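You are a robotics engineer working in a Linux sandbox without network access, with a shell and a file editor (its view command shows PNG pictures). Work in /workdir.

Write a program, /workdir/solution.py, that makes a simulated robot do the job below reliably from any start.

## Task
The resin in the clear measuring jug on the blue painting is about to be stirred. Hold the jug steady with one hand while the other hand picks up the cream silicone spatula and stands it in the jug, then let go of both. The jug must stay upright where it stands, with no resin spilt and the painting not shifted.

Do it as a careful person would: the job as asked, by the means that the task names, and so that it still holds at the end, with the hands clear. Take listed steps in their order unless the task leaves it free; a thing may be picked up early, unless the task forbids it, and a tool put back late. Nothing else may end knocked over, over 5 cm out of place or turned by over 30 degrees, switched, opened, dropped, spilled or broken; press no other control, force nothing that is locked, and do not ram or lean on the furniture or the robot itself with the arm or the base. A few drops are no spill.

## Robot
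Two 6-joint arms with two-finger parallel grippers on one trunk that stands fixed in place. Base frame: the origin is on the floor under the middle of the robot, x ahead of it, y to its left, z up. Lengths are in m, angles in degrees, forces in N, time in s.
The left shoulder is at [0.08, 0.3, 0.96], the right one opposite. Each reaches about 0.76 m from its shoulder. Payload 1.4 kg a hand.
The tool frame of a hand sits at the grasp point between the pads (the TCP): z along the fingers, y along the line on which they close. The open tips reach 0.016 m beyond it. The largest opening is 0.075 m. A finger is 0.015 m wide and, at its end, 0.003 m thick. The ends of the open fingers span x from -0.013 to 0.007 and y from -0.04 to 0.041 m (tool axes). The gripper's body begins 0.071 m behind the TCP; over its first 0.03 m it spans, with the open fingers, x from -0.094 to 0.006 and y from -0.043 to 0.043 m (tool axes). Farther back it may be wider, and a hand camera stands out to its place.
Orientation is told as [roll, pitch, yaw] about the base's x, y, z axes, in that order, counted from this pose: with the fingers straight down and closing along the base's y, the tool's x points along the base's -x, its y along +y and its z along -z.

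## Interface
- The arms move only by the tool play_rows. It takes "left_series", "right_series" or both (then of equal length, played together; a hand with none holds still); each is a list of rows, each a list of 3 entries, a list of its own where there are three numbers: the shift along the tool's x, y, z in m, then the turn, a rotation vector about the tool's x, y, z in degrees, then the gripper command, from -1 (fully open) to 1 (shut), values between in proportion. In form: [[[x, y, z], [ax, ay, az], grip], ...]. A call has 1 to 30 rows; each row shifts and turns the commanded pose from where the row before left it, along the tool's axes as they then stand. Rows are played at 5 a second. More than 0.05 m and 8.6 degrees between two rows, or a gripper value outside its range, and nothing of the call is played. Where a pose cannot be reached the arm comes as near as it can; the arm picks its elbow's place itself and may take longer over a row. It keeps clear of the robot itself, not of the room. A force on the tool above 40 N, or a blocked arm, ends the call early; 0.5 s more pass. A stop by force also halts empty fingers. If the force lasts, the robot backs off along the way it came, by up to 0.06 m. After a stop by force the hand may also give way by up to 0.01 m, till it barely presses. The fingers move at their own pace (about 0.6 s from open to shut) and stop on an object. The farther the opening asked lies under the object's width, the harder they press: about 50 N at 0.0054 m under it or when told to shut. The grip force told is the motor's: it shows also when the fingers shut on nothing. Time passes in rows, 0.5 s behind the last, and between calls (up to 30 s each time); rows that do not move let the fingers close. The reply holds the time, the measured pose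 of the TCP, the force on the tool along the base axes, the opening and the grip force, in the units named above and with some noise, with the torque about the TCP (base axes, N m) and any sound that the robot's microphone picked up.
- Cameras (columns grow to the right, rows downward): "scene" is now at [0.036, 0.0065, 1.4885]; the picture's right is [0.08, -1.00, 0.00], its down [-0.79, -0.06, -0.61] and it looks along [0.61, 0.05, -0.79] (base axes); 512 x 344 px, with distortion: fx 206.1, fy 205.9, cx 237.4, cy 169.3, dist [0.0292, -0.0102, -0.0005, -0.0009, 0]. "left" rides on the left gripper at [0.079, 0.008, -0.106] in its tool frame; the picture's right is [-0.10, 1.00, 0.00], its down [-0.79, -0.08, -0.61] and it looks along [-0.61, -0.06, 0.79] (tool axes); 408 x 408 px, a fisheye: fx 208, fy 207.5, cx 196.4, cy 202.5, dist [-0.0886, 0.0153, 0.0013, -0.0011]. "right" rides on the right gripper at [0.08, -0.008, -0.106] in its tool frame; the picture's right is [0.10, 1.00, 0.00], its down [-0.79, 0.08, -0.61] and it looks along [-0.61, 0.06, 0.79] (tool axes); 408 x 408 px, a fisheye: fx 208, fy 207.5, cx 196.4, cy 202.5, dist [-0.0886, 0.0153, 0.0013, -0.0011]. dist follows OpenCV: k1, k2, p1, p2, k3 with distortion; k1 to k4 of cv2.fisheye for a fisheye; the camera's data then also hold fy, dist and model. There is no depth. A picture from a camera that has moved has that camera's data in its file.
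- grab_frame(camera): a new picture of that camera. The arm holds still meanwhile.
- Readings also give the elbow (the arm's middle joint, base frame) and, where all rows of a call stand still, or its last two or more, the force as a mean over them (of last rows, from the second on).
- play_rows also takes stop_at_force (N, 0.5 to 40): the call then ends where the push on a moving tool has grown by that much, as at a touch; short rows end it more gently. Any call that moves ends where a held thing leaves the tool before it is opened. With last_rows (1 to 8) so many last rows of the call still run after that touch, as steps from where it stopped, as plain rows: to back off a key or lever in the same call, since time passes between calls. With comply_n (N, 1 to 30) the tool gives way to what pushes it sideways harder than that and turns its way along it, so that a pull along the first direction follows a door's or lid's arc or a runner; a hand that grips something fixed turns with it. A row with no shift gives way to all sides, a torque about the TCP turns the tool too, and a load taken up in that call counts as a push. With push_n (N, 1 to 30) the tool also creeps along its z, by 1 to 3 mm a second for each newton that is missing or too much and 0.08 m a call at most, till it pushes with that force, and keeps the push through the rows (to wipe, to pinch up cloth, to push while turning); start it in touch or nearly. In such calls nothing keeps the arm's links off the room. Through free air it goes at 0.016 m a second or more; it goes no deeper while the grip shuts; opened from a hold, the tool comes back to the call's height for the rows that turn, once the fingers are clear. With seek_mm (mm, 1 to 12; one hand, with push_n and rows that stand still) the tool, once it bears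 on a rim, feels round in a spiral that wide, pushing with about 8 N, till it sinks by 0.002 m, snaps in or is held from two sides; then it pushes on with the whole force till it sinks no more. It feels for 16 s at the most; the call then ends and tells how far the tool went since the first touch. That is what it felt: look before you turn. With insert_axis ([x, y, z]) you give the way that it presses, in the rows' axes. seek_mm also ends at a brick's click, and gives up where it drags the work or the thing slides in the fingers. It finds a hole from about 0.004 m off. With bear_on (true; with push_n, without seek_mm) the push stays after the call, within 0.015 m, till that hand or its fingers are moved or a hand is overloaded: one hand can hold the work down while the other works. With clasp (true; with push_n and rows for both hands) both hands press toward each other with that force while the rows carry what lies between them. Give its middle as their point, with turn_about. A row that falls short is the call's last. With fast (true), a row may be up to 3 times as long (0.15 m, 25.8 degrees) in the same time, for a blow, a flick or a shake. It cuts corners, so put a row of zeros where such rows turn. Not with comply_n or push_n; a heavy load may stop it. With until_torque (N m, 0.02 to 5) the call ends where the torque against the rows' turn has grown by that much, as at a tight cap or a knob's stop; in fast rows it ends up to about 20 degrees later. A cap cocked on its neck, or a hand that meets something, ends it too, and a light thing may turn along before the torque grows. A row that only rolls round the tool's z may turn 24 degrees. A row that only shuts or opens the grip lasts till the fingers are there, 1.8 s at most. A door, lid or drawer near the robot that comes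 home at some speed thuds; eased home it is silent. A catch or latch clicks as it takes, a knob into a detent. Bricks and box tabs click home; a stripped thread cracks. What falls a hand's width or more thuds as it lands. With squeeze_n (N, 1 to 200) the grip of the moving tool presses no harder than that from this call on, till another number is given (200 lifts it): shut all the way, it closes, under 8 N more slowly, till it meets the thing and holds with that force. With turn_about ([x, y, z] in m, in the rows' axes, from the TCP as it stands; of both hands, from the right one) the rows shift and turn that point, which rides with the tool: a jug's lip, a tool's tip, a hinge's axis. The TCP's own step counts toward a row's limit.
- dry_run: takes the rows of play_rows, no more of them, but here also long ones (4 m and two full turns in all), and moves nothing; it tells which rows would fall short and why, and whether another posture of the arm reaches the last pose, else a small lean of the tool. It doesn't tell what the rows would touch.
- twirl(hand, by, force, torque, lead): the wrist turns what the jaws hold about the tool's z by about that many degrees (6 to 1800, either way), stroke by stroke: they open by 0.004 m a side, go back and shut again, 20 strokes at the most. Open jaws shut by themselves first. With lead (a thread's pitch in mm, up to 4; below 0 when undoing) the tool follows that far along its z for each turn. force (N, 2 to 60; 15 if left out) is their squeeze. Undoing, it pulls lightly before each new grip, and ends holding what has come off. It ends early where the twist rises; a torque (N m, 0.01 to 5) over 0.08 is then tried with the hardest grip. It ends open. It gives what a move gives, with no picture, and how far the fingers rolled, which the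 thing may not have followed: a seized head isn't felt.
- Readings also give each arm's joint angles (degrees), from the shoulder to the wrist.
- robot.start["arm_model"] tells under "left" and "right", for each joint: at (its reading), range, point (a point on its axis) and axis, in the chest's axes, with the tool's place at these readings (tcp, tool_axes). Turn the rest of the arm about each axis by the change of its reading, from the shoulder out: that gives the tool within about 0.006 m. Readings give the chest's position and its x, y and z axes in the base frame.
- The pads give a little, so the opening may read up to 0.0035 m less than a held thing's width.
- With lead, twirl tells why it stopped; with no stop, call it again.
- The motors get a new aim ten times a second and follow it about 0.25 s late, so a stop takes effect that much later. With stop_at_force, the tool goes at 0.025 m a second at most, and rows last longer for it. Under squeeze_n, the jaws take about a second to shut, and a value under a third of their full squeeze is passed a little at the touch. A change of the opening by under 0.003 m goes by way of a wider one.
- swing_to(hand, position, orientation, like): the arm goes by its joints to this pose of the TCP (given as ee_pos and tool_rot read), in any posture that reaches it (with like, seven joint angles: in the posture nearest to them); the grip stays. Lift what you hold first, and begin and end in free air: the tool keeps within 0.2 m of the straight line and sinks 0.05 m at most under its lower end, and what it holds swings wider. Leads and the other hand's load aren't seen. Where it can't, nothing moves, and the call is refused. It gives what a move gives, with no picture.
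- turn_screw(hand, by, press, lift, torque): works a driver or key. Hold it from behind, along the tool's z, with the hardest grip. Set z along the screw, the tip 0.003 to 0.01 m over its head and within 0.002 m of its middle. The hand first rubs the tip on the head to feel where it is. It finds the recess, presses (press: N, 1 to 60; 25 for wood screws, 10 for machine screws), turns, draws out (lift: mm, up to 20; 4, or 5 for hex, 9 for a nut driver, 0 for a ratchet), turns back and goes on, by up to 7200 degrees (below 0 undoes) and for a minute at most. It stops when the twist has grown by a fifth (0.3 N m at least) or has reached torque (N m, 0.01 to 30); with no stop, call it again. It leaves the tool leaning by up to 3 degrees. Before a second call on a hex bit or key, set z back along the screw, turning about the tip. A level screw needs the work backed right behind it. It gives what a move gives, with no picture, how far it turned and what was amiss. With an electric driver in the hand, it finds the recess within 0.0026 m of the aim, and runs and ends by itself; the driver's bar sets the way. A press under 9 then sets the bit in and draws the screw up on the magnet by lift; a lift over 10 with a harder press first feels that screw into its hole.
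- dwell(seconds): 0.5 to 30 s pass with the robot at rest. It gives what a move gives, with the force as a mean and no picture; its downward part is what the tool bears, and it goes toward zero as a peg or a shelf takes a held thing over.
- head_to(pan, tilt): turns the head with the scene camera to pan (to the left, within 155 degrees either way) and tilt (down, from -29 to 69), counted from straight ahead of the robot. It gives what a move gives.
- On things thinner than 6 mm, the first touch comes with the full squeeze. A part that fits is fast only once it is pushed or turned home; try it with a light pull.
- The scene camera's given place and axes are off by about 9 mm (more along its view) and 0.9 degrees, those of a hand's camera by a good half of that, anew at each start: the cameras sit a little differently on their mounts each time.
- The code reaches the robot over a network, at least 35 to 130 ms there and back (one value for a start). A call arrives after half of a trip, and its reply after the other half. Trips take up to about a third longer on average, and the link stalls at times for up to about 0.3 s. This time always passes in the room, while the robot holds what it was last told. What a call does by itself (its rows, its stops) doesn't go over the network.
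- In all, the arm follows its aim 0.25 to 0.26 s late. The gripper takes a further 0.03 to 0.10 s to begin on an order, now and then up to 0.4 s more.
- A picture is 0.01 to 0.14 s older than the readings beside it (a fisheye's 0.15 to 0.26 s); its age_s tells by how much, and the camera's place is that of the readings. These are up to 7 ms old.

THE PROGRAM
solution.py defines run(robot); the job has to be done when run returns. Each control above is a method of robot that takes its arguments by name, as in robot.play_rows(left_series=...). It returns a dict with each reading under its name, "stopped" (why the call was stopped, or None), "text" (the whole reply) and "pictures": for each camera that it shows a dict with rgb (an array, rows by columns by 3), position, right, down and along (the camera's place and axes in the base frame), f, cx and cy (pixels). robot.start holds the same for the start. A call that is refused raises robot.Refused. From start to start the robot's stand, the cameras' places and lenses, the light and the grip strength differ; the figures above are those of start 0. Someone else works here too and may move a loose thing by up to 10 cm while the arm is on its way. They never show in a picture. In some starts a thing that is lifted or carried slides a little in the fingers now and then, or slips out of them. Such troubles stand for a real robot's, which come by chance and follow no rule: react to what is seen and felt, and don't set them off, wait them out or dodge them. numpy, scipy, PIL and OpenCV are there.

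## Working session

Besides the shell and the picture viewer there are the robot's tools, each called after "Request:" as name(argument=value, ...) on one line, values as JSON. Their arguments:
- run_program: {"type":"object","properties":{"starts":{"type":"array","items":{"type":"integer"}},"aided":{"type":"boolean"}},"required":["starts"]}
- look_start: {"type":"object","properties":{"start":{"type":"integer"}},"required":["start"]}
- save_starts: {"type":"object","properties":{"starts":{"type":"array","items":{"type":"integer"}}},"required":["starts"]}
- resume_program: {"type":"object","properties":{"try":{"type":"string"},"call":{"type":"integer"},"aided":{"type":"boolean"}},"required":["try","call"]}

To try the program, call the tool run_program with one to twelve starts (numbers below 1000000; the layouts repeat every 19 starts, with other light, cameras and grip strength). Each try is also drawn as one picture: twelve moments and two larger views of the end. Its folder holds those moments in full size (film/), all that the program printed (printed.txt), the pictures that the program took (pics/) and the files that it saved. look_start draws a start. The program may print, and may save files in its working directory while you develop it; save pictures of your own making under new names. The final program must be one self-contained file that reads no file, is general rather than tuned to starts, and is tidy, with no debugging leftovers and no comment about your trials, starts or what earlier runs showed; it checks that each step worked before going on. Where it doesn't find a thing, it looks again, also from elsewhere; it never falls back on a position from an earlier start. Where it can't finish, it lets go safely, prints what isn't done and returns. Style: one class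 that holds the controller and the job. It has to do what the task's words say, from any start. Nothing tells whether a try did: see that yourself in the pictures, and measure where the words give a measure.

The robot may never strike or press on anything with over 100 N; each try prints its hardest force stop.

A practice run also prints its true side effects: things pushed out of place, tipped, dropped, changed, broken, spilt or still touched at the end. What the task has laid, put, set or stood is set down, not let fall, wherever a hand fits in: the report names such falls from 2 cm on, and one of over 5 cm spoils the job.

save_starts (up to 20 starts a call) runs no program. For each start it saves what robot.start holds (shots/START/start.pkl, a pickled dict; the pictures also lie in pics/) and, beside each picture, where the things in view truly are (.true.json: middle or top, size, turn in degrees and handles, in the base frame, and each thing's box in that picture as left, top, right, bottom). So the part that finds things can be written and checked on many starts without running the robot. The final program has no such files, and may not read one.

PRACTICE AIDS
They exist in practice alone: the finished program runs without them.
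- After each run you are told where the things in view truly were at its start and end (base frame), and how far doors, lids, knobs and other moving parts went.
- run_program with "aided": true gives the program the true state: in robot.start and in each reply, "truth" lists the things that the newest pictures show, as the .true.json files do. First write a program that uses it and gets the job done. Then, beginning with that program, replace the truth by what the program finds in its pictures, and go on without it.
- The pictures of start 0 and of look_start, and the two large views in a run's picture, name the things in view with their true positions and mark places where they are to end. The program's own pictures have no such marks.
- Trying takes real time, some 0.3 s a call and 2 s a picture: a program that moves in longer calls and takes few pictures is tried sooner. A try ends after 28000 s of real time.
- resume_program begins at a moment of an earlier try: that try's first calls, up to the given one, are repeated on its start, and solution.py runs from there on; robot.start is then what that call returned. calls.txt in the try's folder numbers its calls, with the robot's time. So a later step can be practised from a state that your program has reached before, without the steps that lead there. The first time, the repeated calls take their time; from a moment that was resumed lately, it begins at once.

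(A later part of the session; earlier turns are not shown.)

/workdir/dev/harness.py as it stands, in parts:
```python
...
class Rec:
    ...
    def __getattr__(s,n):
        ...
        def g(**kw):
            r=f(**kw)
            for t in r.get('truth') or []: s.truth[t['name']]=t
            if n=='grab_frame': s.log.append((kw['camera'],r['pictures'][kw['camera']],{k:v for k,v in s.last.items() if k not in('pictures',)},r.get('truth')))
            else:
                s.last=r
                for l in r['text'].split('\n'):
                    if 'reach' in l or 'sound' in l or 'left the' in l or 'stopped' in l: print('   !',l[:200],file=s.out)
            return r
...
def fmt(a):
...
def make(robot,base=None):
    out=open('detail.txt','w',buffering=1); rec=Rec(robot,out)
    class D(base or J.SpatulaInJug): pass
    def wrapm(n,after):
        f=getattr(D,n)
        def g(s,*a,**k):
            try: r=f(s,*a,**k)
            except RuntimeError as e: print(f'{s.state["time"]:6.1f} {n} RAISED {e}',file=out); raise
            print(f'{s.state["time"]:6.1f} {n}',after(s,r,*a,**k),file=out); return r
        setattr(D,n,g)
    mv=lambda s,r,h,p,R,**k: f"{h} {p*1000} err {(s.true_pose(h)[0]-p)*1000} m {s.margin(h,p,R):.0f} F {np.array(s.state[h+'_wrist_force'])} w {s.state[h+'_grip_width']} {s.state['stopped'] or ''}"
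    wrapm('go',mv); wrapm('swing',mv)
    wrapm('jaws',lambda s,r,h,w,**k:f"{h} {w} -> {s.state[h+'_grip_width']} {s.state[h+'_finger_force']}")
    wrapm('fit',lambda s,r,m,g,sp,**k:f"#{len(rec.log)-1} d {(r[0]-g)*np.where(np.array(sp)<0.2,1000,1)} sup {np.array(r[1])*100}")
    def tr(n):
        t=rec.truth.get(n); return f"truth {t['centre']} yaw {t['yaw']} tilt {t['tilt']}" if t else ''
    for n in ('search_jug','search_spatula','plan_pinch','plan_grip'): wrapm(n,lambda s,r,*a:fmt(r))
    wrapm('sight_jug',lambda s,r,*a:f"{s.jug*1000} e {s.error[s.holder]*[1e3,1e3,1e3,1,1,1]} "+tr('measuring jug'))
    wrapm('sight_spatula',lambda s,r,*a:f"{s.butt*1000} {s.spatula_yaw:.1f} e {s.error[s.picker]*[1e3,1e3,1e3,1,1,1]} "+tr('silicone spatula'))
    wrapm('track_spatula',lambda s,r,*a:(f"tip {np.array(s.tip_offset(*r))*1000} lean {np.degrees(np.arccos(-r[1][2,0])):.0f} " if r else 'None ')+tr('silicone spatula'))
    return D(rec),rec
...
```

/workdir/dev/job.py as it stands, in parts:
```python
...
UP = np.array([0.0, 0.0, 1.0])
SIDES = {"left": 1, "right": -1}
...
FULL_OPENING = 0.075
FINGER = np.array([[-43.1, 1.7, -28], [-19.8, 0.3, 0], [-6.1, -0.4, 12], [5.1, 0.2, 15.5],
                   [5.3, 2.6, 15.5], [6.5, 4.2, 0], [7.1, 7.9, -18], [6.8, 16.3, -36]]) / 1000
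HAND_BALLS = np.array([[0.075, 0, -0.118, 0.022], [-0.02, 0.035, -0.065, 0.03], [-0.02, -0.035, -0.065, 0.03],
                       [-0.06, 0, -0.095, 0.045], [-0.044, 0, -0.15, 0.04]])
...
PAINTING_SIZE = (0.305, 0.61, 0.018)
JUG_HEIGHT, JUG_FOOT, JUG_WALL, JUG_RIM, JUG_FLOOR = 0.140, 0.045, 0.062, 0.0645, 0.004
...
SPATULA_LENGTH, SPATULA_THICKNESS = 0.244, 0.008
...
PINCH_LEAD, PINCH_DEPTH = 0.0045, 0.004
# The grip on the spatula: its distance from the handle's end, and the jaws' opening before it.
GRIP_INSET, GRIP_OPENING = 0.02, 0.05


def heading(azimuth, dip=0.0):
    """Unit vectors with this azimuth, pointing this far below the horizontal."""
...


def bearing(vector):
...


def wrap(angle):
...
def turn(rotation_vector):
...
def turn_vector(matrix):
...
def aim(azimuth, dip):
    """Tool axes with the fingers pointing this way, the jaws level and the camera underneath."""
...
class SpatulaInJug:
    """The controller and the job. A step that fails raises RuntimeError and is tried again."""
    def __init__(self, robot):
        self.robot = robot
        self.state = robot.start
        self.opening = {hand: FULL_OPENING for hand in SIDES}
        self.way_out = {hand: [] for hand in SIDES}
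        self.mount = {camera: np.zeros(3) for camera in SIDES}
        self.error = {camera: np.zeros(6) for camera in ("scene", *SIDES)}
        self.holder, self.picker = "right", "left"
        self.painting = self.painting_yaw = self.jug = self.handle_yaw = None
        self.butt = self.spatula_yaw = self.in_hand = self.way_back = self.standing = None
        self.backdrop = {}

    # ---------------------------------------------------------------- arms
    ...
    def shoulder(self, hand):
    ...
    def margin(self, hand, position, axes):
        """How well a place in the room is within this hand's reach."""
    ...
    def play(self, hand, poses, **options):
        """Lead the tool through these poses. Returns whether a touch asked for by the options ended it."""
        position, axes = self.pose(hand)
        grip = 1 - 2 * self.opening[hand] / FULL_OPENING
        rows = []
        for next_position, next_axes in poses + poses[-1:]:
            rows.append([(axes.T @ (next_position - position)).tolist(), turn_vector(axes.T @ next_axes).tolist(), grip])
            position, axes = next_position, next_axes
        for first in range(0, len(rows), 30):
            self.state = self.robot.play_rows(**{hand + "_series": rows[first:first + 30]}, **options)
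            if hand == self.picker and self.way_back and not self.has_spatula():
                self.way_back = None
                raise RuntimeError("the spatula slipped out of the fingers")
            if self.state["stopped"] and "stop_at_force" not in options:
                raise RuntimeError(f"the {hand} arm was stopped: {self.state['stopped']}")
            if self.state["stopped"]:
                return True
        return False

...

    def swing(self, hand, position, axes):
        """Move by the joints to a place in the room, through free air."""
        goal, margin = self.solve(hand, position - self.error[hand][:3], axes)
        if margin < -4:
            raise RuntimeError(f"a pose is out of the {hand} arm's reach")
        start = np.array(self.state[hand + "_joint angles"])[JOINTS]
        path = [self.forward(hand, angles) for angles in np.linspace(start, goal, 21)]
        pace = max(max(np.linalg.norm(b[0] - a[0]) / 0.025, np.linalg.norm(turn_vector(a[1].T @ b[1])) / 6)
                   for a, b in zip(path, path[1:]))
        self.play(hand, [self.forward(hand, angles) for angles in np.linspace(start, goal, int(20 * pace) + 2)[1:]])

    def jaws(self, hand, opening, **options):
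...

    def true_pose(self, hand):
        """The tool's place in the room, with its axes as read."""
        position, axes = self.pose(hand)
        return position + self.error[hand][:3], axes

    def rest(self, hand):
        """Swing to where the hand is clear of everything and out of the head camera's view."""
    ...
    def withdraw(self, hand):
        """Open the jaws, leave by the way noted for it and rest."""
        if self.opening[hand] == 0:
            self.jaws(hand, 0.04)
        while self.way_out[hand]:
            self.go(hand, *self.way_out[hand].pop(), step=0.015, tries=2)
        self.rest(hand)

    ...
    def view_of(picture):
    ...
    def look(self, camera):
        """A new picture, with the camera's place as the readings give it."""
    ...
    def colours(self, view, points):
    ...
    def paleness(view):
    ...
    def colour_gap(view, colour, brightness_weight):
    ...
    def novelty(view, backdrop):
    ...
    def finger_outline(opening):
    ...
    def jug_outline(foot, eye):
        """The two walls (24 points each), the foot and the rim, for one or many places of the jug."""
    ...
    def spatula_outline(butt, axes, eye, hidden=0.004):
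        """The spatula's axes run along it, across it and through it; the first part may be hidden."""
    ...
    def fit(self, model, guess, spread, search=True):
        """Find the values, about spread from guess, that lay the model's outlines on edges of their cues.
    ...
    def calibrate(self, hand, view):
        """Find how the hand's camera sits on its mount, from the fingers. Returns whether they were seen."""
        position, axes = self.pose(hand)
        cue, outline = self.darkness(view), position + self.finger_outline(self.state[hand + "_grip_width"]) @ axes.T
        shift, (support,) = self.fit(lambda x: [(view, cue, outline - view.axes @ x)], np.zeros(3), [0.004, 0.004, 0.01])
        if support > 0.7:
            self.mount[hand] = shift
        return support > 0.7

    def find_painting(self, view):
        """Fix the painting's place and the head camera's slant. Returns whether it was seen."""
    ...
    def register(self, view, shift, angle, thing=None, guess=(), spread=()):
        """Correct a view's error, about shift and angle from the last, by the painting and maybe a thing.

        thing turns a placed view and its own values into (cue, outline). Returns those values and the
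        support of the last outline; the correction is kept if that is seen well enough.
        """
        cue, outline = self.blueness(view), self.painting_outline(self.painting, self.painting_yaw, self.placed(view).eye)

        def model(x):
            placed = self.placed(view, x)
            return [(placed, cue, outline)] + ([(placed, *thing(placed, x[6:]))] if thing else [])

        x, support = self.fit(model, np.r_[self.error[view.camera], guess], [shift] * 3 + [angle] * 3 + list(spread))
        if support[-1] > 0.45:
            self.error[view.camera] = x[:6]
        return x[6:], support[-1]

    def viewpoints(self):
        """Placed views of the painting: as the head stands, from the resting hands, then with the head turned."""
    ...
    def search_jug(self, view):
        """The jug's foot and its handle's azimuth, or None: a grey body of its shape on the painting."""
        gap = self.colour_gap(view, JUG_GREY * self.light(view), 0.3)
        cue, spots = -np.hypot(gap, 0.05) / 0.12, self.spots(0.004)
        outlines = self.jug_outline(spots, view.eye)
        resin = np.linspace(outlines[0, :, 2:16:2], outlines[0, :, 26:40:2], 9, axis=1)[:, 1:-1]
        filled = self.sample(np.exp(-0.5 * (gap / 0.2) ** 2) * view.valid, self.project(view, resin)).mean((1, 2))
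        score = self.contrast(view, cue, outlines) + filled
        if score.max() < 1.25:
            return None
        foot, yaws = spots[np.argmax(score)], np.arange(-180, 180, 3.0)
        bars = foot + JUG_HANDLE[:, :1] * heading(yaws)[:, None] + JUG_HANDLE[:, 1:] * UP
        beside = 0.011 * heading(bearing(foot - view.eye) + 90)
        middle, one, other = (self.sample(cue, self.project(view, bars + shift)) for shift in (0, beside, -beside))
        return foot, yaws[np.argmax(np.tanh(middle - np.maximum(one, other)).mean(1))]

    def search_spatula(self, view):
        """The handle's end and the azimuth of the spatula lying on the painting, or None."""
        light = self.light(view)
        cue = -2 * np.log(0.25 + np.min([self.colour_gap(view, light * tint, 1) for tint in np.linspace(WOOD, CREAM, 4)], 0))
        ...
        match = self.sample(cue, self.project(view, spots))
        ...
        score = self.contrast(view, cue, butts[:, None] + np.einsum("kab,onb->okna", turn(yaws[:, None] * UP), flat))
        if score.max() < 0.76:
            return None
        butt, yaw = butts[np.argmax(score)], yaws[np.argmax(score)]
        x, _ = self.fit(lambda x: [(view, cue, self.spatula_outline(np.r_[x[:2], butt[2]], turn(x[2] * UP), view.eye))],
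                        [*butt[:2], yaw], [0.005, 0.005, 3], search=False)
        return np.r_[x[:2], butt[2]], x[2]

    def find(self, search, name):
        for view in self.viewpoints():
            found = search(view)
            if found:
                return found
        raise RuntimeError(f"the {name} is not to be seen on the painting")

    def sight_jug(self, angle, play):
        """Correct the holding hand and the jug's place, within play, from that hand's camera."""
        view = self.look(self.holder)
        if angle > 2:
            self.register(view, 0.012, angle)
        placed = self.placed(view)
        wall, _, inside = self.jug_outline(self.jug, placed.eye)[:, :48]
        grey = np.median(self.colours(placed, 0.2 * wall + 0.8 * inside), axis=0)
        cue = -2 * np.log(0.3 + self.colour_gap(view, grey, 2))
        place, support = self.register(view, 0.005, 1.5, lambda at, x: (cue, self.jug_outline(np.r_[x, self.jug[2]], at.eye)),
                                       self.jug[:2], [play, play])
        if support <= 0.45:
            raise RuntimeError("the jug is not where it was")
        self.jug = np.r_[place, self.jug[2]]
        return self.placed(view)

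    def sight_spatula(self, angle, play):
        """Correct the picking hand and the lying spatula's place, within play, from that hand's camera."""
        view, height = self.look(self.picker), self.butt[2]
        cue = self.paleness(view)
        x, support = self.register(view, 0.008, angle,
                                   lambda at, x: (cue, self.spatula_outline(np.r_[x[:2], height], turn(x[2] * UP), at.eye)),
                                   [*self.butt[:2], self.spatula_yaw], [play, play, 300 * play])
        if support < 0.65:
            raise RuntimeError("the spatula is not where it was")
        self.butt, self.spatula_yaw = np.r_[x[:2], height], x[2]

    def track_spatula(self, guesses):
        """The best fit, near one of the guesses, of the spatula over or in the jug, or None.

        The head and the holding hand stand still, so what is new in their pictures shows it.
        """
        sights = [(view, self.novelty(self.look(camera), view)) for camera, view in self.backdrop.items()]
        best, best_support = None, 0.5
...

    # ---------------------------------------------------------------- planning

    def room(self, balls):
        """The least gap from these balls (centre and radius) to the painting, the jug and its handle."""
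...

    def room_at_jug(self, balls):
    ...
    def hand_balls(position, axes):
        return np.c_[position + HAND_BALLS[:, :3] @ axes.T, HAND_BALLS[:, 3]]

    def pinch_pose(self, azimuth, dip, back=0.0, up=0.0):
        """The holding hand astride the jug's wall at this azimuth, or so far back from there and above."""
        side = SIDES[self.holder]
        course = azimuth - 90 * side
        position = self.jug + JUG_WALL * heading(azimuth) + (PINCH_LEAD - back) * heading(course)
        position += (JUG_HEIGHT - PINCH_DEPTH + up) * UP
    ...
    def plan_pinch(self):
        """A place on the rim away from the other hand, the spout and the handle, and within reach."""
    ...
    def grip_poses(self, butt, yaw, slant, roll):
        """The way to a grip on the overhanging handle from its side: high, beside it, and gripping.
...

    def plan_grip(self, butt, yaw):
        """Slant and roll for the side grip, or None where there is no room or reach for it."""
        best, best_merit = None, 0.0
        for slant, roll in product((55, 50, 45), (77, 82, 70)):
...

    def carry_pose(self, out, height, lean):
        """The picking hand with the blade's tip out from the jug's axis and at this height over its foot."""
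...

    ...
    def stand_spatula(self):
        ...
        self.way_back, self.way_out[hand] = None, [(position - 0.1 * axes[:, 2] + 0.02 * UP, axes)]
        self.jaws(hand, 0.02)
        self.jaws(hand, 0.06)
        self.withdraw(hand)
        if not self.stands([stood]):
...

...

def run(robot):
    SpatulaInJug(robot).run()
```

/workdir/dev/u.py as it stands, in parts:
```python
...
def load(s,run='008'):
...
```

```bash
cd /workdir && python3 - <<'E'
s=open('dev/job.py').read()
def rep(a,b,cnt=1):
    global s
    assert s.count(a)>=1,a
    s=s.replace(a,b)
def between(a,b,new):
    global s
    i=s.index(a); j=s.index(b,i); s=s[:i]+new+s[j:]

rep('''# The grip on the spatula: its distance from the handle's end, and the jaws' opening before it.
GRIP_INSET, GRIP_OPENING = 0.02, 0.05
''','''# The grips on the spatula: their distances from the handle's end, and the jaws' opening before them.
SIDE_GRIP, TOP_GRIP, GRIP_OPENING = 0.02, 0.11, 0.05
''')
s=s.replace("GRIP_INSET","SIDE_GRIP")
rep('''        self.butt = self.spatula_yaw = self.in_hand = self.way_back = self.standing = None
        self.backdrop = {}
''','''        self.butt = self.spatula_yaw = self.in_hand = self.last_seen = None
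        self.way_back = []
        self.backdrop = {}
''')
between('''        """Lead the tool through these poses.''','''    def swing(''','''        """Lead the tool through these poses; a touch asked for by the options ends the move early."""
        position, axes = self.pose(hand)
        grip = 1 - 2 * self.opening[hand] / FULL_OPENING
        rows = []
        for next_position, next_axes in poses + poses[-1:]:
            rows.append([(axes.T @ (next_position - position)).tolist(), turn_vector(axes.T @ next_axes).tolist(), grip])
            position, axes = next_position, next_axes
        for first in range(0, len(rows), 30):
            self.state = self.robot.play_rows(**{hand + "_series": rows[first:first + 30]}, **options)
            stopped = self.state["stopped"]
            if hand == self.picker and self.way_back and (self.width(hand) < 0.0025 or "left the tool" in str(stopped)):
                position, axes = self.true_pose(hand)
                self.way_back, self.way_out[hand] = [], [(position + 0.06 * UP, axes)]
                raise RuntimeError("the spatula slipped out of the fingers")
            if stopped and "stop_at_force" not in options:
                raise RuntimeError(f"the {hand} arm was stopped: {stopped}")
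            if stopped:
                break

    def go(self, hand, position, axes, step=0.02, tries=1, **options):
        """Move straight to a place in the room; further tries take up what the soft joints fall short."""
        target = position - self.error[hand][:3]
        for _ in range(tries):
            start, start_axes = self.pose(hand)
            spin = turn_vector(axes @ start_axes.T)
            count = int(max(np.linalg.norm(target - start) / step, np.linalg.norm(spin) / 5)) + 1
            shares = np.arange(1, count + 1) / count
            self.play(hand, [(start + s * (target - start), turn(s * spin) @ start_axes) for s in shares], **options)
            if np.linalg.norm(self.pose(hand)[0] - target) < 0.002:
                break

''')
rep('''    def true_pose(self, hand):''','''    def width(self, hand):
        return self.state[hand + "_grip_width"]

    def true_pose(self, hand):''')
rep('''self.finger_outline(self.state[hand + "_grip_width"])''','''self.finger_outline(self.width(hand))''')
rep('''            self.jaws(hand, 0.04)
        while self.way_out[hand]:''','''            self.jaws(hand, 0.02)
            self.jaws(hand, GRIP_OPENING)
        while self.way_out[hand]:''')
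rep("if support[-1] > 0.45:","if support[-1] > 0.4:")

rep('''"""The jug's foot and its handle's azimuth, or None: a grey body of its shape on the painting."""''',
    '''"""The likeliest foot and handle azimuth of the jug, a grey body of its shape, and a score (1: sure)."""''')
rep('''        if score.max() < 1.25:
            return None
''','')
rep("return foot, yaws[np.argmax(np.tanh(middle - np.maximum(one, other)).mean(1))]","return foot, yaws[np.argmax(np.tanh(middle - np.maximum(one, other)).mean(1))], score.max() / 1.25")
rep('''"""The handle's end and the azimuth of the spatula lying on the painting, or None."""''',
    '''"""The likeliest handle end and azimuth of the spatula lying on the painting, and a score (1: sure)."""''')
rep('''        if score.max() < 0.76:
            return None
''','')
rep("return np.r_[x[:2], butt[2]], x[2]\n","return np.r_[x[:2], butt[2]], x[2], score.max() / 0.76\n")

between('''    def find(self, search, name):''','''    # ---------------------------------------------------------------- planning''','''    def find(self, search, name):
        """A thing's place and azimuth from the first view that is sure of it, or else from the best one."""
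        finds = []
        for view in self.viewpoints():
            finds.append(search(view))
            if finds[-1][2] >= 1:
                break
        place, yaw, score = max(finds, key=lambda found: found[2])
        if score < 0.9:
            raise RuntimeError(f"the {name} is not to be seen on the painting")
        return place, yaw

    def check_unmoved(self, search, place, name):
        now, _, score = search(self.placed(self.look("scene")))
        if score >= 1 and np.linalg.norm(now - place) > 0.014:
            raise RuntimeError(f"the {name} has been moved")

    def sight_jug(self, first=False):
        """Correct the holding hand and the jug's place from that hand's camera. Returns whether it was seen."""
        view, play = self.look(self.holder), 0.005 if first else 0.001
        if first:
            self.register(view, 0.012, 3)
        placed = self.placed(view)
        wall, _, inside = self.jug_outline(self.jug, placed.eye)[:, :48]
        grey = np.median(self.colours(placed, 0.2 * wall + 0.8 * inside), axis=0)
        cue = -2 * np.log(0.3 + self.colour_gap(view, grey, 2))
        place, support = self.register(view, 0.005, 1.5, lambda at, x: (cue, self.jug_outline(np.r_[x, self.jug[2]], at.eye)),
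                                       self.jug[:2], [play, play])
        if support > 0.4:
            self.jug = np.r_[place, self.jug[2]]
        return support > 0.4

    def sight_spatula(self, first=False):
        """Correct the picking hand and the lying spatula's place from that hand's camera."""
        view, height, play = self.look(self.picker), self.butt[2], 0.005 if first else 0.001
        if first:
            self.register(view, 0.012, 3)
        cue = self.paleness(view)
        x, support = self.register(view, 0.008, 2.5,
                                   lambda at, x: (cue, self.spatula_outline(np.r_[x[:2], height], turn(x[2] * UP), at.eye)),
                                   [*self.butt[:2], self.spatula_yaw], [play, play, 300 * play])
        if support < 0.6:
            raise RuntimeError("the spatula is not where it was")
        self.butt, self.spatula_yaw = np.r_[x[:2], height], x[2]

    def track_spatula(self, guesses):
        """Fit the spatula over or in the jug near one of the guesses. Returns whether it was seen.

        The head and the holding hand stand still, so what is new in their pictures shows it.
        """
        sights = [(view, self.novelty(self.look(camera), view)) for camera, view in self.backdrop.items()]
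        best = 0.5
        for butt, axes in guesses:
            def pose(x):
                return butt + axes @ x[:3], axes @ turn(x[3:])

            x, support = self.fit(lambda x: [(view, cue, self.spatula_outline(*pose(x), view.eye, 0.04)) for view, cue in sights],
                                  np.zeros(6), [0.018, 0.012, 0.012, 3, 3, 6])
            if np.mean(support) > best:
                self.last_seen, best = pose(x), np.mean(support)
            if best > 0.75:
                break
        return best > 0.5

    def held_pose(self):
        """The handle's end and the spatula's axes in the room, as they follow from the hand."""
        (position, axes), (butt, spatula_axes) = self.true_pose(self.picker), self.in_hand
        return position + axes @ butt, axes @ spatula_axes

    def measure_held(self):
        """See how the spatula sits in the fingers, where it may slide or swivel. Returns whether it was seen."""
        butt, axes = self.held_pose()
        grip = butt + SIDE_GRIP * axes[:, 0]
        swivels = [axes @ turn(angle * UP) for angle in (0, 15, -15, 30, -30, 45, -45)]
        if not self.track_spatula([(grip - SIDE_GRIP * each[:, 0], each) for each in swivels]):
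            return False
        position, hand_axes = self.true_pose(self.picker)
        self.in_hand = hand_axes.T @ (self.last_seen[0] - position), hand_axes.T @ self.last_seen[1]
        return True

    def tip_offset(self, butt, axes):
        """The blade tip's distance from the jug's axis and its height over the jug's floor."""
        offset = butt + SPATULA_LENGTH * axes[:, 0] - self.jug
        return np.hypot(*offset[:2]), offset[2] - JUG_FLOOR

    def stands(self):
        """Whether the spatula is seen to stand blade down on the jug's floor."""
        leans = [aim(azimuth, -25) @ turn([twist, 0, 0]) for azimuth, twist in product(range(0, 360, 30), (0, 90))]
        guesses = [(self.jug + JUG_FLOOR * UP - (SPATULA_LENGTH - 0.005) * axes[:, 0], axes) for axes in leans]
        if not self.backdrop or not self.track_spatula([self.last_seen] * bool(self.last_seen) + guesses):
            return False
        out, height = self.tip_offset(*self.last_seen)
        return out < JUG_FOOT and height < 0.03 and self.last_seen[1][2, 0] < -0.7

''')

rep('''        return np.c_[position + HAND_BALLS[:, :3] @ axes.T, HAND_BALLS[:, 3]]
''','''        return np.c_[position + HAND_BALLS[:, :3] @ axes.T, HAND_BALLS[:, 3]]

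    def is_free(self, position, axes):
        """Whether the picking hand can reach this pose and is clear of the jug and the painting there."""
        return (self.margin(self.picker, position, axes) > 2 and self.room(self.hand_balls(position, axes)) > 0.008
                and self.room_at_jug(np.r_[position, 0.04][None]) > 0.008)
''')
between('''    def carry_pose(self''','''def run(robot):''','''    def top_pose(self, butt, yaw, flip, dip, up=0.0):
        """The picking hand astride the lying spatula's middle, with its fingertips this far over the painting."""
        axes = aim(yaw + flip, dip)
        position = butt + TOP_GRIP * heading(yaw) - 0.01 * axes[:, 2]
        position[2] = self.painting[2] + up - (FINGER @ axes[2]).min()
        return position, turn(-self.error[self.picker][3:]) @ axes

    def plan_shift(self):
        """A grip from above and a place to lay the spatula with its handle out over the painting's near edge.

        Where the wrist cannot turn it that far at once, the place is one on the way there.
        """
        start = self.butt + TOP_GRIP * heading(self.spatula_yaw)
        grips = [grip for grip in product((0, 180), (60, 70, 80, 90, 52))
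                 if all(self.is_free(*self.top_pose(self.butt, self.spatula_yaw, *grip, up)) for up in (0, 0.05))]
        edge = self.painting - PAINTING_SIZE[0] / 2 * heading(self.painting_yaw) + SPATULA_THICKNESS / 2 * UP
        places = []
        for across, yaw in product(np.arange(-0.24, 0.25, 0.04), range(-180, 180, 10)):
            middle = edge + 0.06 * heading(self.painting_yaw) + across * heading(self.painting_yaw + 90)
            ready = abs(yaw) <= 30 and self.plan_grip(middle - TOP_GRIP * heading(yaw), yaw, 5)
            if ready or abs(yaw) < abs(wrap(self.spatula_yaw)) - 20:
                places.append((not ready, abs(yaw) / 100 + np.linalg.norm(middle - start), tuple(middle), yaw))
        for (_, _, middle, yaw), grip in product(sorted(places), grips):
            for share in np.linspace(1, 0, 8)[:-1]:
                now = self.spatula_yaw + share * wrap(yaw - self.spatula_yaw)
                butt = start + share * (middle - start) - TOP_GRIP * heading(now)
                spine = butt + np.linspace(0, SPATULA_LENGTH, 9)[:, None] * heading(now)
                if (np.linalg.norm(spine - self.jug, axis=1).min() < JUG_FOOT + 0.03
                        or not self.is_free(*self.top_pose(butt, now, *grip, 0.02))):
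                    break
            else:
                return grip, middle - TOP_GRIP * heading(yaw), yaw
        raise RuntimeError("the spatula lies out of the free hand's reach")

    def carry_pose(self, out, height, lean, aside=0.0):
        """The picking hand with the blade's tip out from the jug's axis and at this height over its foot."""
        butt, axes = self.in_hand
        tip = self.jug + aside * heading(self.painting_yaw + 90 * SIDES[self.picker]) + height * UP
        course = bearing(tip - self.shoulder(self.picker))
        for extra in range(0, 17 if height > JUG_HEIGHT else 7, 2):
            plain = aim(course, 30 - lean - extra)
            spin, _ = Rotation.align_vectors([heading(course, 90 - lean - extra)], [plain @ axes[:, 0]])
            hand_axes = spin.as_matrix() @ plain
            pose = tip - out * heading(course) - hand_axes @ (butt + SPATULA_LENGTH * axes[:, 0]), hand_axes
            if self.margin(self.picker, *pose) > 12:
                break
        return pose

    # ---------------------------------------------------------------- the job

    def get_ready(self):
        """Raise both hands out of the way, calibrate their cameras, find the things and share out the work."""
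        for hand in SIDES:
            seen = self.calibrate(hand, self.view_of(self.robot.start["pictures"][hand]))
            position, axes = self.pose(hand)
            self.go(hand, position + [-0.02, 0, 0.12], axes, step=0.03)
            self.rest(hand)
            if not seen and not self.calibrate(hand, self.look(hand)):
                print(f"The {hand} camera does not show the fingers clearly; its given place is used.")
        for pan, tilt in product((0, 30, -30), (42, 58, 26)):
            self.state = self.robot.head_to(pan=pan, tilt=tilt)
            if self.find_painting(self.look("scene")):
                break
        else:
            raise RuntimeError("the painting is not to be seen")
        if self.find(self.search_spatula, "spatula")[0][1] < self.find(self.search_jug, "jug")[0][1]:
            self.holder, self.picker = "left", "right"

    def hold_jug(self):
        """Pinch the jug's rim, coming nearer in steps and looking again at each."""
        hand = self.holder
        self.find_painting(self.look("scene"))
        self.jug, self.handle_yaw = self.find(self.search_jug, "jug")
        first_place, course = self.jug, bearing(self.jug - self.shoulder(hand))
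        self.jaws(hand, 0.04)
        self.swing(hand, self.jug - 0.18 * heading(course) + 0.21 * UP, aim(course, 40))
        self.check_unmoved(self.search_jug, first_place, "jug")
        if not self.sight_jug(first=True):
            raise RuntimeError("the jug is not where it was")
        pinch = self.plan_pinch()
        self.swing(hand, *self.pinch_pose(*pinch, 0.07, 0.055))
        for back, up in ((0.03, 0.025), (0.0, 0.0), (0.0, 0.0)):
            self.check_unmoved(self.search_jug, first_place, "jug")
            self.sight_jug()
            self.way_out[hand] = [self.pinch_pose(*pinch, 0.06, 0.06), self.pinch_pose(*pinch, 0.03, 0.035)]
            self.go(hand, *self.pinch_pose(*pinch, back, up), step=0.01, tries=2)
        self.jaws(hand, 0, squeeze_n=10)
        self.sight_jug()
        miss = np.linalg.norm(self.true_pose(hand)[0] - self.pinch_pose(*pinch)[0])
        if miss > 0.015 or not self.has_jug():
            raise RuntimeError("the fingers did not take the jug's rim")

    def has_jug(self):
        return self.opening[self.holder] == 0 and 0.001 < self.width(self.holder) < 0.025

    def free_holder(self):
        self.withdraw(self.holder)

    def survey_spatula(self):
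        """Find the lying spatula and look at it from above with the picking hand. Returns where the head saw it."""
        hand = self.picker
        self.butt, self.spatula_yaw = self.find(self.search_spatula, "spatula")
        first_place, middle = self.butt, self.butt + SPATULA_LENGTH / 2 * heading(self.spatula_yaw)
        course = bearing(middle - self.shoulder(hand))
        poses = [(middle - back * heading(course) + up * UP, aim(course, 55))
                 for back, up in ((0.1, 0.12), (0.14, 0.14), (0.18, 0.16), (0.22, 0.19), (0.26, 0.21))]
        self.jaws(hand, GRIP_OPENING)
        self.swing(hand, *next((pose for pose in poses if self.is_free(*pose)), poses[-1]))
        self.sight_spatula(first=True)
        return first_place

    def shift_spatula(self):
        """Take the spatula from above and lay it down nearer to where its handle can be gripped from the side."""
        hand = self.picker
        grip, butt, yaw = self.plan_shift()

        def above(up):
            return self.top_pose(self.butt, self.spatula_yaw, *grip, up)

        self.swing(hand, *above(0.1))
        self.way_out[hand] = [above(0.1)]
        for up in (0.05, 0.015):
            self.go(hand, *above(up), step=0.015, tries=2)
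            self.sight_spatula()
        for up in (0.002, 0.0, -0.002):
            self.go(hand, *above(up), step=0.005, tries=2)
            self.jaws(hand, 0, squeeze_n=15)
            if self.width(hand) > 0.015:
                break
            self.jaws(hand, GRIP_OPENING)
        else:
            raise RuntimeError("the fingers did not take the spatula from above")
        self.way_back = [above(up + 0.001), above(0.025)]
        self.go(hand, *above(0.025), step=0.01, tries=2)
        self.go(hand, *self.top_pose(butt, yaw, *grip, 0.025), step=0.012, tries=2)
        self.way_back = [self.top_pose(butt, yaw, *grip, up + 0.002)]
        self.way_out[hand] = [self.top_pose(butt, yaw, *grip, 0.08)]
        self.free_picker()

    def pick_spatula(self):
        """Grip the overhanging handle from the side and lift the spatula."""
        hand, self.backdrop, self.last_seen = self.picker, {}, None
        for shifts_left in reversed(range(4)):
            first_place = self.survey_spatula()
            grip = self.plan_grip(self.butt, self.spatula_yaw)
            if grip:
                break
            if not shifts_left:
                raise RuntimeError("the handle cannot be reached from its side")
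            self.shift_spatula()
        self.swing(hand, *self.grip_poses(self.butt, self.spatula_yaw, *grip)[0])
        for stage in (1, 2, 2):
            self.check_unmoved(self.search_spatula, first_place, "spatula")
            self.sight_spatula()
            poses = self.grip_poses(self.butt, self.spatula_yaw, *grip)
            self.way_out[hand] = poses[:stage]
            self.go(hand, *poses[stage], step=0.01, tries=2)
        self.backdrop = {camera: self.placed(self.look(camera)) for camera in ("scene", self.holder)}
        self.jaws(hand, 0, squeeze_n=30)
        if not 0.0025 < self.width(hand) < 0.014:
            raise RuntimeError("the fingers did not take the handle")
        position, axes = poses[2]
        along = axes.T @ heading(self.spatula_yaw)
        self.in_hand = -SIDE_GRIP * along, np.column_stack([along, np.cross([0, 1, 0], along), [0, 1, 0]])
        self.way_back = [(position + 0.002 * UP, axes), (position + 0.04 * UP, axes)]
        self.go(hand, *self.way_back[-1], step=0.015)
        self.carry(position + 0.19 * UP, axes)

    def carry(self, position, axes):
        """Swing the held spatula on through free air, and note the way for taking it back."""
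        self.swing(self.picker, position, axes)
        self.way_back.append((position, axes))

    def lower_spatula(self):
        """Bring the held spatula over the jug and lower it, watching its blade, till it rests on the floor."""
        hand = self.picker
        self.carry(*self.carry_pose(0.02, 0.23, 50, aside=0.11))
        self.carry(*self.carry_pose(0.015, 0.21, 40))
        self.measure_held()
        for out, height, lean in ((0.005, 0.17, 33), (-0.003, 0.11, 28)):
            self.go(hand, *self.carry_pose(out, height, lean), step=0.012, tries=2)
            if not self.measure_held() or self.tip_offset(*self.held_pose())[0] > 0.04:
                raise RuntimeError("the blade is not seen in line with the jug's mouth")
        self.go(hand, *self.carry_pose(-0.01, 0.025, 22), step=0.012, tries=2)
        for _ in range(3):
            self.go(hand, *self.carry_pose(-0.012, JUG_FLOOR, 22), step=0.005, tries=3, stop_at_force=8)
            if self.measure_held() and self.tip_offset(*self.held_pose())[1] < 0.02:
                return
        raise RuntimeError("the blade is not seen to reach the jug's floor")

    def free_picker(self):
        """Let go of a held spatula, in the jug if its blade is low in there or else where it lay, and withdraw."""
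        hand = self.picker
        if self.way_back and self.backdrop:
            out, height = self.tip_offset(*self.held_pose())
            if out < JUG_FOOT and height < 0.04:
                position, axes = self.true_pose(hand)
                self.way_back, self.way_out[hand] = [], [(position - 0.1 * axes[:, 2] + 0.02 * UP, axes)]
        while len(self.way_back) > 1:
            self.swing(hand, *self.way_back.pop())
        if self.way_back:
            self.go(hand, *self.way_back.pop(), step=0.008, tries=2)
        self.withdraw(hand)

    def stand_spatula(self):
        if self.stands():
            return
        if not self.has_jug():
            self.free_holder()
            self.hold_jug()
        self.pick_spatula()
        self.lower_spatula()
        self.free_picker()
        if not self.stands():
            raise RuntimeError("the spatula is not seen to stand in the jug")

    def confirm(self):
        """With both hands away, see from the head that the jug and the spatula have stayed."""
        del self.backdrop[self.holder]
        if not self.stands():
            raise RuntimeError("the spatula is no longer seen to stand in the jug")
        foot, _, score = self.search_jug(self.placed(self.look("scene")))
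        if score >= 1 and np.linalg.norm(foot - self.jug) > 0.025:
            raise RuntimeError("the jug has not stayed in its place")

    def attempt(self, step, recover, times):
        for left in reversed(range(times)):
            try:
                return step()
            except RuntimeError as trouble:
                if not left:
                    raise
                print(f"Trying again: {trouble}.")
                recover()

    def run(self):
        try:
            self.get_ready()
            self.attempt(self.hold_jug, self.free_holder, 4)
            self.attempt(self.stand_spatula, self.free_picker, 6)
            self.free_holder()
            self.confirm()
            print("Done: the spatula stands in the jug and both hands are clear.")
        except (RuntimeError, self.robot.Refused) as trouble:
            print(f"Not done: {trouble}.")
            for free in (self.free_picker, self.free_holder):
                try:
                    free()
                except (RuntimeError, self.robot.Refused) as hindrance:
                    print(f"A hand could not be drawn clear: {hindrance}.")


''')
rep('''    def plan_grip(self, butt, yaw):
        """Slant and roll for the side grip, or None where there is no room or reach for it."""
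        best, best_merit = None, 0.0''','''    def plan_grip(self, butt, yaw, least_merit=0.0):
        """Slant and roll for the side grip, or None where there is no room or reach for it."""
        best, best_merit = None, least_merit''')
open('dev/job.py','w').write(s)

h=open('dev/harness.py').read()
h=h.replace("lambda s,r,*a:f\"{s.jug*1000}","lambda s,r,*a,**k:f\"{r} {s.jug*1000}").replace("lambda s,r,*a:f\"{s.butt*1000}","lambda s,r,*a,**k:f\"{s.butt*1000}")
h=h.replace("s.tip_offset(*r)","s.tip_offset(*s.last_seen)").replace("-r[1][2,0]","-s.last_seen[1][2,0]")
h=h.replace("for n in ('search_jug','search_spatula','plan_pinch','plan_grip'): wrapm(n,lambda s,r,*a:fmt(r))","for n in ('search_jug','search_spatula','plan_pinch','plan_shift','stands'): wrapm(n,lambda s,r,*a:fmt(r))\n    pg=D.plan_grip\n    def plan_grip(s,*a):\n        r=pg(s,*a)\n        if len(a)<3: print(f'{s.state[\"time\"]:6.1f} plan_grip',r,file=out)\n        return r\n    D.plan_grip=plan_grip")
h=h.replace("{s.state['stopped'] or ''}","{(s.state['stopped'] or '')[:30]}").replace("print('   !',l[:200],file=s.out)","print('   !',l[:110],file=s.out)")
open('dev/harness.py','w').write(h)
E
python3 -c "
import sys; sys.path.insert(0,'/workdir/dev')
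from job import *
np.set_printoptions(precision=2,suppress=True)
print(aim(30,-25), np.linalg.det(aim(30,-25)))"; cat dev/q1.py | head -40
```

```text
[[ 0.37 -0.5   0.78]
 [ 0.21  0.87  0.45]
 [-0.91 -0.    0.42]] 0.9999999999999999
from u import *
import job as J, kin
st=pickle.load(open('/workdir/shots/0/start.pkl','rb'))
d=J.SpatulaInJug(SimpleNamespace(start=st))
print(np.array(st['arm_model']['right']['range'])[J.JOINTS].T)
for h in J.SIDES:
    for p,R in (([.4,.2,1.0],J.aim(10,30)),([.45,-.1,1.1],J.turn([20,-10,30])@J.aim(-20,50))):
        q,m=d.solve(h,np.array(p),R); p2,R2=d.forward(h,q); print(q,m,kin.aik(h,np.array(p),R)[0],(p2-p)*1000,J.turn_vector(R2@R.T),np.abs(J.aim(10,30)-kin.aim(10,30)).max())
for s in (0,2,3,4,6,7,8,9,10,11,12,13):
    log,P,Jg,S=load(s); d.robot.grab_frame=lambda camera:{'pictures':{camera:log[0][1]}}
    v=d.look('scene'); ok=d.find_painting(v); v=d.placed(v); d.jug,d.handle_yaw=d.search_jug(v); b,y=d.search_spatula(v)
    print(s,ok,d.jug*1000,d.handle_yaw,b*1000,round(y,1),d.plan_pinch(),d.plan_grip(b,y))
```

```bash
cd /workdir && python3 - <<'E'
s=open('dev/job.py').read()
s=s.replace("hand, self.backdrop, self.last_seen = self.picker, {}, None\n","hand = self.picker\n")
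s=s.replace('''            return
        if not self.has_jug():''','''            return
        self.backdrop, self.last_seen = {}, None
        if not self.has_jug():''')
open('dev/job.py','w').write(s)
E
cat > dev/q2.py <<'E'
import sys,pickle,time; sys.path.insert(0,'/workdir/dev')
import numpy as np, job as J
from types import SimpleNamespace
st=pickle.load(open('/workdir/shots/0/start.pkl','rb'))
d=J.SpatulaInJug(SimpleNamespace(start=st)); d.painting_yaw=1.5; d.handle_yaw=90
L={'A':(0,0),'B':(0,-.05),'C':(.05,-.05)}
def lay(k):
    o=np.r_[L[k],0]; d.painting=np.array([.602,.004,.938])+o; d.jug=np.array([.591,-.076,.938])+o; return np.array([.518,.2,.942])+o
if __name__=='__main__':
  for k in 'ABC':
    c=lay(k); j0=d.jug.copy(); print(k,'jug moved: rows dx, cols dy; pinch az/margin | carry margin')
    al=np.array([np.sin(np.radians(55)),0,np.cos(np.radians(55))]); d.in_hand=-.02*al,np.column_stack([al,np.cross([0,1,0],al),[0,1,0]])
    for dx in (-.08,-.04,0,.04,.08):
        r=[]
        for dy in (-.08,-.04,0,.04,.08):
            d.jug=j0+[dx,dy,0]; p=d.plan_pinch()
            m=min(d.margin('right',*d.pinch_pose(*p)),d.margin('right',*d.pinch_pose(*p,.07,.055)))
            cm=[d.margin('left',*d.carry_pose(*a)) for a in ((.02,.23,50,.11),(.015,.21,40),(.005,.17,33),(-.003,.11,28),(-.012,.004,22))]
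            r.append(f'{p[0]:4d}/{m:3.0f}|{min(cm):4.0f}@{np.argmin(cm)}')
        print('  ',dx,*r,sep='\t')
E
python3 dev/q2.py
cat > dev/q3.py <<'E'
from q2 import *
rng=np.random.default_rng(1)
for k in 'ABC':
  for yawsd in (10,40,180):
    c=lay(k); res=[]; t=time.time()
    while len(res)<25:
        o=rng.uniform(-.1,.1,2); yaw=rng.uniform(-yawsd,yawsd)
        m=c+np.r_[o,0]; loc=m-d.painting
        if np.hypot(*o)>.1 or abs(loc[0])>.135 or abs(loc[1])>.29: continue
        d.butt,d.spatula_yaw=m-.122*J.heading(yaw),yaw
        if np.linalg.norm(d.butt+np.linspace(0,.244,9)[:,None]*J.heading(yaw)-d.jug,axis=1).min()<.07: continue
        for n in range(4):
            if d.plan_grip(d.butt,d.spatula_yaw): res.append(str(n)); break
            try: g,d.butt,d.spatula_yaw=d.plan_shift()
            except RuntimeError: res.append(f'X{n}({o[0]:.2f},{o[1]:.2f},{yaw:.0f})'); break
        else: res.append('L')
    print(k,yawsd,f'{(time.time()-t)/25:.1f}s',' '.join(res))
E
cd dev && timeout 550 python3 q3.py
```

```text
A jug moved: rows dx, cols dy; pinch az/margin | carry margin
  	-0.08	 -50/ 43|  61@0	 -50/ 48|  56@0	 -50/ 54|  52@0	 -50/ 60|  48@0	 -50/ 66|  45@0
  	-0.04	 -50/ 43|  54@2	 -50/ 48|  63@0	 -50/ 54|  59@0	 -50/ 59|  55@0	 -50/ 64|  52@0
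  	0	 -50/ 44|  36@2	 -50/ 48|  53@2	 -50/ 53|  61@2	 -50/ 58|  62@0	 -50/ 53|  59@0
  	0.04	 -50/ 34|  24@2	 -50/ 35|  26@2	 -50/ 29|  49@2	 -50/ 16|  57@2	 -50/ 45|  63@2
  	0.08	 -55/ 35|  32@4	 -55/ 33|  42@1	 -55/ 25|  12@3	 -55/ 11|  39@2	 -60/ 11|  51@2
B jug moved: rows dx, cols dy; pinch az/margin | carry margin
  	-0.08	 -50/ 36|  51@2	 -50/ 41|  61@2	 -50/ 47|  57@0	 -50/ 53|  53@0	 -50/ 59|  49@0
  	-0.04	 -50/ 37|  28@2	 -50/ 42|  52@2	 -50/ 47|  61@2	 -50/ 52|  60@0	 -50/ 58|  56@0
  	0	 -50/ 38|  20@2	 -50/ 43|  26@2	 -50/ 47|  50@2	 -50/ 52|  59@2	 -50/ 57|  63@0
  	0.04	 -50/ 24|  31@4	 -50/ 33|  14@4	 -50/ 36|  18@2	 -50/ 31|  46@2	 -50/ 20|  55@2
  	0.08	 -55/ 27| -17@3	 -55/ 34|  20@4	 -55/ 34|  32@4	 -55/ 28|  36@2	 -55/ 15|  32@2
C jug moved: rows dx, cols dy; pinch az/margin | carry margin
  	-0.08	 -50/ 38|  18@2	 -50/ 42|  49@2	 -50/ 47|  59@2	 -50/ 52|  61@0	 -50/ 57|  58@0
  	-0.04	 -50/ 38|  40@1	 -50/ 43|  15@2	 -50/ 47|  47@2	 -50/ 52|  56@2	 -50/ 55|  63@2
  	0	 -50/ 37|  16@4	 -50/ 14|  33@4	 -50/ 16|  40@2	 -50/ 50|  39@2	 -50/ 47|  52@2
  	0.04	 -60/ 36| -32@3	 -55/ 14|  13@3	 -55/ 14|  17@4	 -60/ 32|  24@2	 -60/ 18|  20@2
  	0.08	-120/ 37| -93@3	-120/ 16| -46@3	-120/ 32|  -5@3	-115/ 15|  26@4	-100/ 12|  30@4
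A 10 0.3s 1 1 1 1 0 1 0 0 1 1 0 1 1 1 1 1 1 1 0 1 0 1 0 0 1
A 40 0.4s 1 1 1 1 1 X0(0.07,-0.02,38) 1 0 1 1 1 1 1 0 0 1 1 1 1 1 1 1 0 1 1
A 180 0.5s X1(-0.02,-0.10,-151) X1(0.08,-0.04,-172) X0(0.07,-0.02,-150) X0(0.09,0.02,-138) X1(0.03,0.02,-168) X1(0.06,0.06,150) X0(0.03,0.04,-121) 1 1 1 X0(0.09,-0.01,121) 1 1 0 X0(-0.05,0.02,110) X1(-0.05,-0.04,117) X0(0.05,-0.07,110) X0(0.07,-0.06,46) 0 X0(0.08,0.00,-71) X1(0.02,-0.00,-167) X0(0.03,-0.02,63) X1(-0.01,-0.08,168) 1 X1(0.02,-0.05,-144)
B 10 0.3s 0 1 1 1 1 0 1 1 1 0 0 1 0 1 1 1 1 1 1 0 1 1 0 0 1
B 40 0.3s 1 0 1 1 0 1 1 1 0 1 1 1 1 0 X0(0.08,-0.05,39) 1 1 0 0 1 1 0 0 1 0
B 180 0.5s 0 X1(0.06,0.08,172) X1(-0.03,-0.05,-140) X0(-0.01,0.06,-96) X0(0.07,0.04,-108) X1(0.03,0.06,156) X0(-0.03,-0.04,79) 1 X1(-0.01,0.08,121) X0(0.09,-0.01,83) X0(-0.01,-0.04,55) 1 X1(-0.04,0.04,-167) X0(-0.03,-0.04,106) 1 X0(-0.04,-0.02,-120) X1(-0.01,0.04,131) X0(-0.02,0.04,92) X0(0.04,-0.06,118) 1 1 X0(0.04,0.07,-82) X1(0.03,0.09,-164) X0(0.06,-0.05,108) 1
C 10 0.2s 0 X0(0.06,-0.02,7) 0 X0(0.05,-0.08,9) X0(0.03,-0.09,7) 0 0 X0(0.09,-0.00,-9) 1 1 1 1 0 1 0 0 0 0 X0(0.04,-0.06,2) 0 0 1 X0(0.07,-0.02,-7) X0(0.10,0.00,8) X0(0.06,-0.08,-6)
C 40 0.3s 1 0 1 0 X0(0.10,0.02,6) X0(0.09,0.03,-16) X0(0.03,-0.03,25) 1 0 1 1 X0(0.05,-0.03,21) 1 0 0 1 1 1 1 0 X0(0.09,0.01,37) 1 1 1 1
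C 180 0.5s X0(-0.04,0.05,-122) 1 X0(0.07,-0.04,-105) X1(-0.00,-0.00,167) X0(0.05,-0.01,21) X0(0.08,0.03,150) 1 X0(-0.01,0.07,83) X0(0.00,-0.06,-94) X0(0.04,-0.06,22) X0(0.06,0.03,40) X1(-0.05,-0.08,-168) 1 X0(-0.01,0.06,56) X0(0.05,0.04,114) X0(-0.04,-0.05,89) X0(0.01,-0.03,90) X0(0.09,0.04,76) X0(0.07,0.03,29) X0(0.06,-0.01,96) X0(-0.03,-0.00,-108) X1(-0.05,0.08,155) X0(0.07,0.03,-33) X0(0.06,0.02,-105) X0(0.06,-0.01,139)
```

```bash
cd /workdir && python3 - <<'E'
s=open('dev/job.py').read()
def rep(a,b):
    global s
    assert s.count(a)>=1,a
    s=s.replace(a,b)
rep('''# The grips on the spatula: their distances from the handle's end, and the jaws' opening before them.
SIDE_GRIP, TOP_GRIP, GRIP_OPENING = 0.02, 0.11, 0.05
''','''# The grip on the spatula: its distance from the handle's end, and the jaws' opening before it.
GRIP_INSET, GRIP_OPENING = 0.02, 0.05
''')
s=s.replace("SIDE_GRIP","GRIP_INSET")
i=s.index("    def top_pose("); j=s.index("    def carry_pose(")
s=s[:i]+'''    def top_pose(self, butt, yaw, inset, flip, dip, up):
        """The picking hand astride the lying spatula's handle, with its fingertips this far over the painting."""
        axes = aim(yaw + flip, dip)
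        position = butt + inset * heading(yaw) - 0.01 * axes[:, 2]
        position[2] = self.painting[2] + up - (FINGER @ axes[2]).min()
        return position, turn(-self.error[self.picker][3:]) @ axes

    def plan_shift(self):
        """A grip from above and a place to lay the spatula with its handle out over the painting's near edge.

        Where the wrist cannot turn it that far at once, the place is one on the way there.
        """
        half, inward = SPATULA_LENGTH / 2, heading(self.painting_yaw)
        start = self.butt + half * heading(self.spatula_yaw)
        grips = [grip for grip in product((0.11, 0.07, 0.035), (0, 180), (60, 70, 80, 90, 52, 45))
                 if all(self.is_free(*self.top_pose(self.butt, self.spatula_yaw, *grip, up)) for up in (0, 0.06))]
        line = self.painting + (0.072 - PAINTING_SIZE[0] / 2) * inward + SPATULA_THICKNESS / 2 * UP
        places = []
        for across, yaw in product(np.arange(-0.24, 0.25, 0.04), range(-180, 180, 10)):
            middle = line + across * heading(self.painting_yaw + 90)
            if abs(yaw) <= 30 and self.plan_grip(middle - half * heading(yaw), yaw, 5):
                places.append((0, abs(yaw) / 100 + np.linalg.norm(middle - start), tuple(middle), yaw))
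            elif abs(yaw) < abs(wrap(self.spatula_yaw)) - 20:
                places.append((1, abs(yaw) / 500 + np.linalg.norm(middle - self.shoulder(self.picker)), tuple(middle), yaw))
        for (_, _, middle, yaw), grip in product(sorted(places), grips):
            for share in np.linspace(1, 0, 8)[:-1]:
                now = self.spatula_yaw + share * wrap(yaw - self.spatula_yaw)
                butt = start + share * (middle - start) - half * heading(now)
                spine = butt + np.linspace(0, SPATULA_LENGTH, 9)[:, None] * heading(now)
                if (np.linalg.norm(spine - self.jug, axis=1).min() < JUG_FOOT + 0.03
                        or not self.is_free(*self.top_pose(butt, now, *grip, 0.02))):
                    break
            else:
                return grip, middle - half * heading(yaw), yaw
        raise RuntimeError("the spatula lies out of the free hand's reach")

'''+s[j:]
rep('''        self.swing(hand, *above(0.1))
        self.way_out[hand] = [above(0.1)]
        for up in (0.05, 0.015):''','''        self.swing(hand, *above(0.07))
        self.way_out[hand] = [above(0.07)]
        for up in (0.045, 0.015):''')
open('dev/job.py','w').write(s)
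E
cd dev && timeout 550 python3 q3.py
```

```text
A 10 0.3s 1 1 1 1 0 1 0 0 1 1 0 1 1 1 1 1 1 1 0 1 0 1 0 0 1
A 40 0.4s 1 1 1 1 1 1 1 0 1 1 1 1 1 0 0 1 1 1 1 1 1 1 0 1 1
A 180 0.6s X1(-0.02,-0.10,-151) X1(0.08,-0.04,-172) X1(0.07,-0.02,-150) X0(0.09,0.02,-138) X1(0.03,0.02,-168) X1(0.06,0.06,150) X1(0.03,0.04,-121) 1 1 1 X0(0.09,-0.01,121) 1 1 0 X0(-0.05,0.02,110) X1(-0.05,-0.04,117) X1(0.05,-0.07,110) X0(0.07,-0.06,46) 0 X0(0.08,0.00,-71) X1(0.02,-0.00,-167) X0(0.03,-0.02,63) X1(-0.01,-0.08,168) 1 X1(0.02,-0.05,-144)
B 10 0.3s 0 1 1 1 1 0 1 1 1 0 0 1 0 1 1 1 1 1 1 0 1 1 0 0 1
B 40 0.3s 1 0 1 1 0 1 1 1 0 1 1 1 1 0 X0(0.08,-0.05,39) 1 1 0 0 1 1 0 0 1 0
B 180 0.6s 0 X1(0.06,0.08,172) X1(-0.03,-0.05,-140) X0(-0.01,0.06,-96) X0(0.07,0.04,-108) X1(0.03,0.06,156) X0(-0.03,-0.04,79) 1 X1(-0.01,0.08,121) X0(0.09,-0.01,83) X0(-0.01,-0.04,55) 1 X1(-0.04,0.04,-167) X1(-0.03,-0.04,106) 1 X0(-0.04,-0.02,-120) X1(-0.01,0.04,131) X0(-0.02,0.04,92) X1(0.04,-0.06,118) 1 1 X0(0.04,0.07,-82) X1(0.03,0.09,-164) X0(0.06,-0.05,108) 1
C 10 0.2s 0 1 0 1 1 0 0 1 1 1 1 1 0 1 0 0 0 0 1 0 0 1 1 1 1
C 40 0.3s 1 0 1 0 1 1 1 1 0 1 1 1 1 0 0 1 1 1 1 0 X0(0.09,0.01,37) 1 1 1 1
C 180 0.5s X0(-0.04,0.05,-122) 1 X0(0.07,-0.04,-105) X1(-0.00,-0.00,167) 1 X0(0.08,0.03,150) 1 X0(-0.01,0.07,83) X0(0.00,-0.06,-94) 1 X0(0.06,0.03,40) X1(-0.05,-0.08,-168) 1 X0(-0.01,0.06,56) X0(0.05,0.04,114) X0(-0.04,-0.05,89) X0(0.01,-0.03,90) X0(0.09,0.04,76) 1 X0(0.06,-0.01,96) X0(-0.03,-0.00,-108) X1(-0.05,0.08,155) 1 X0(0.06,0.02,-105) X0(0.06,-0.01,139)
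```

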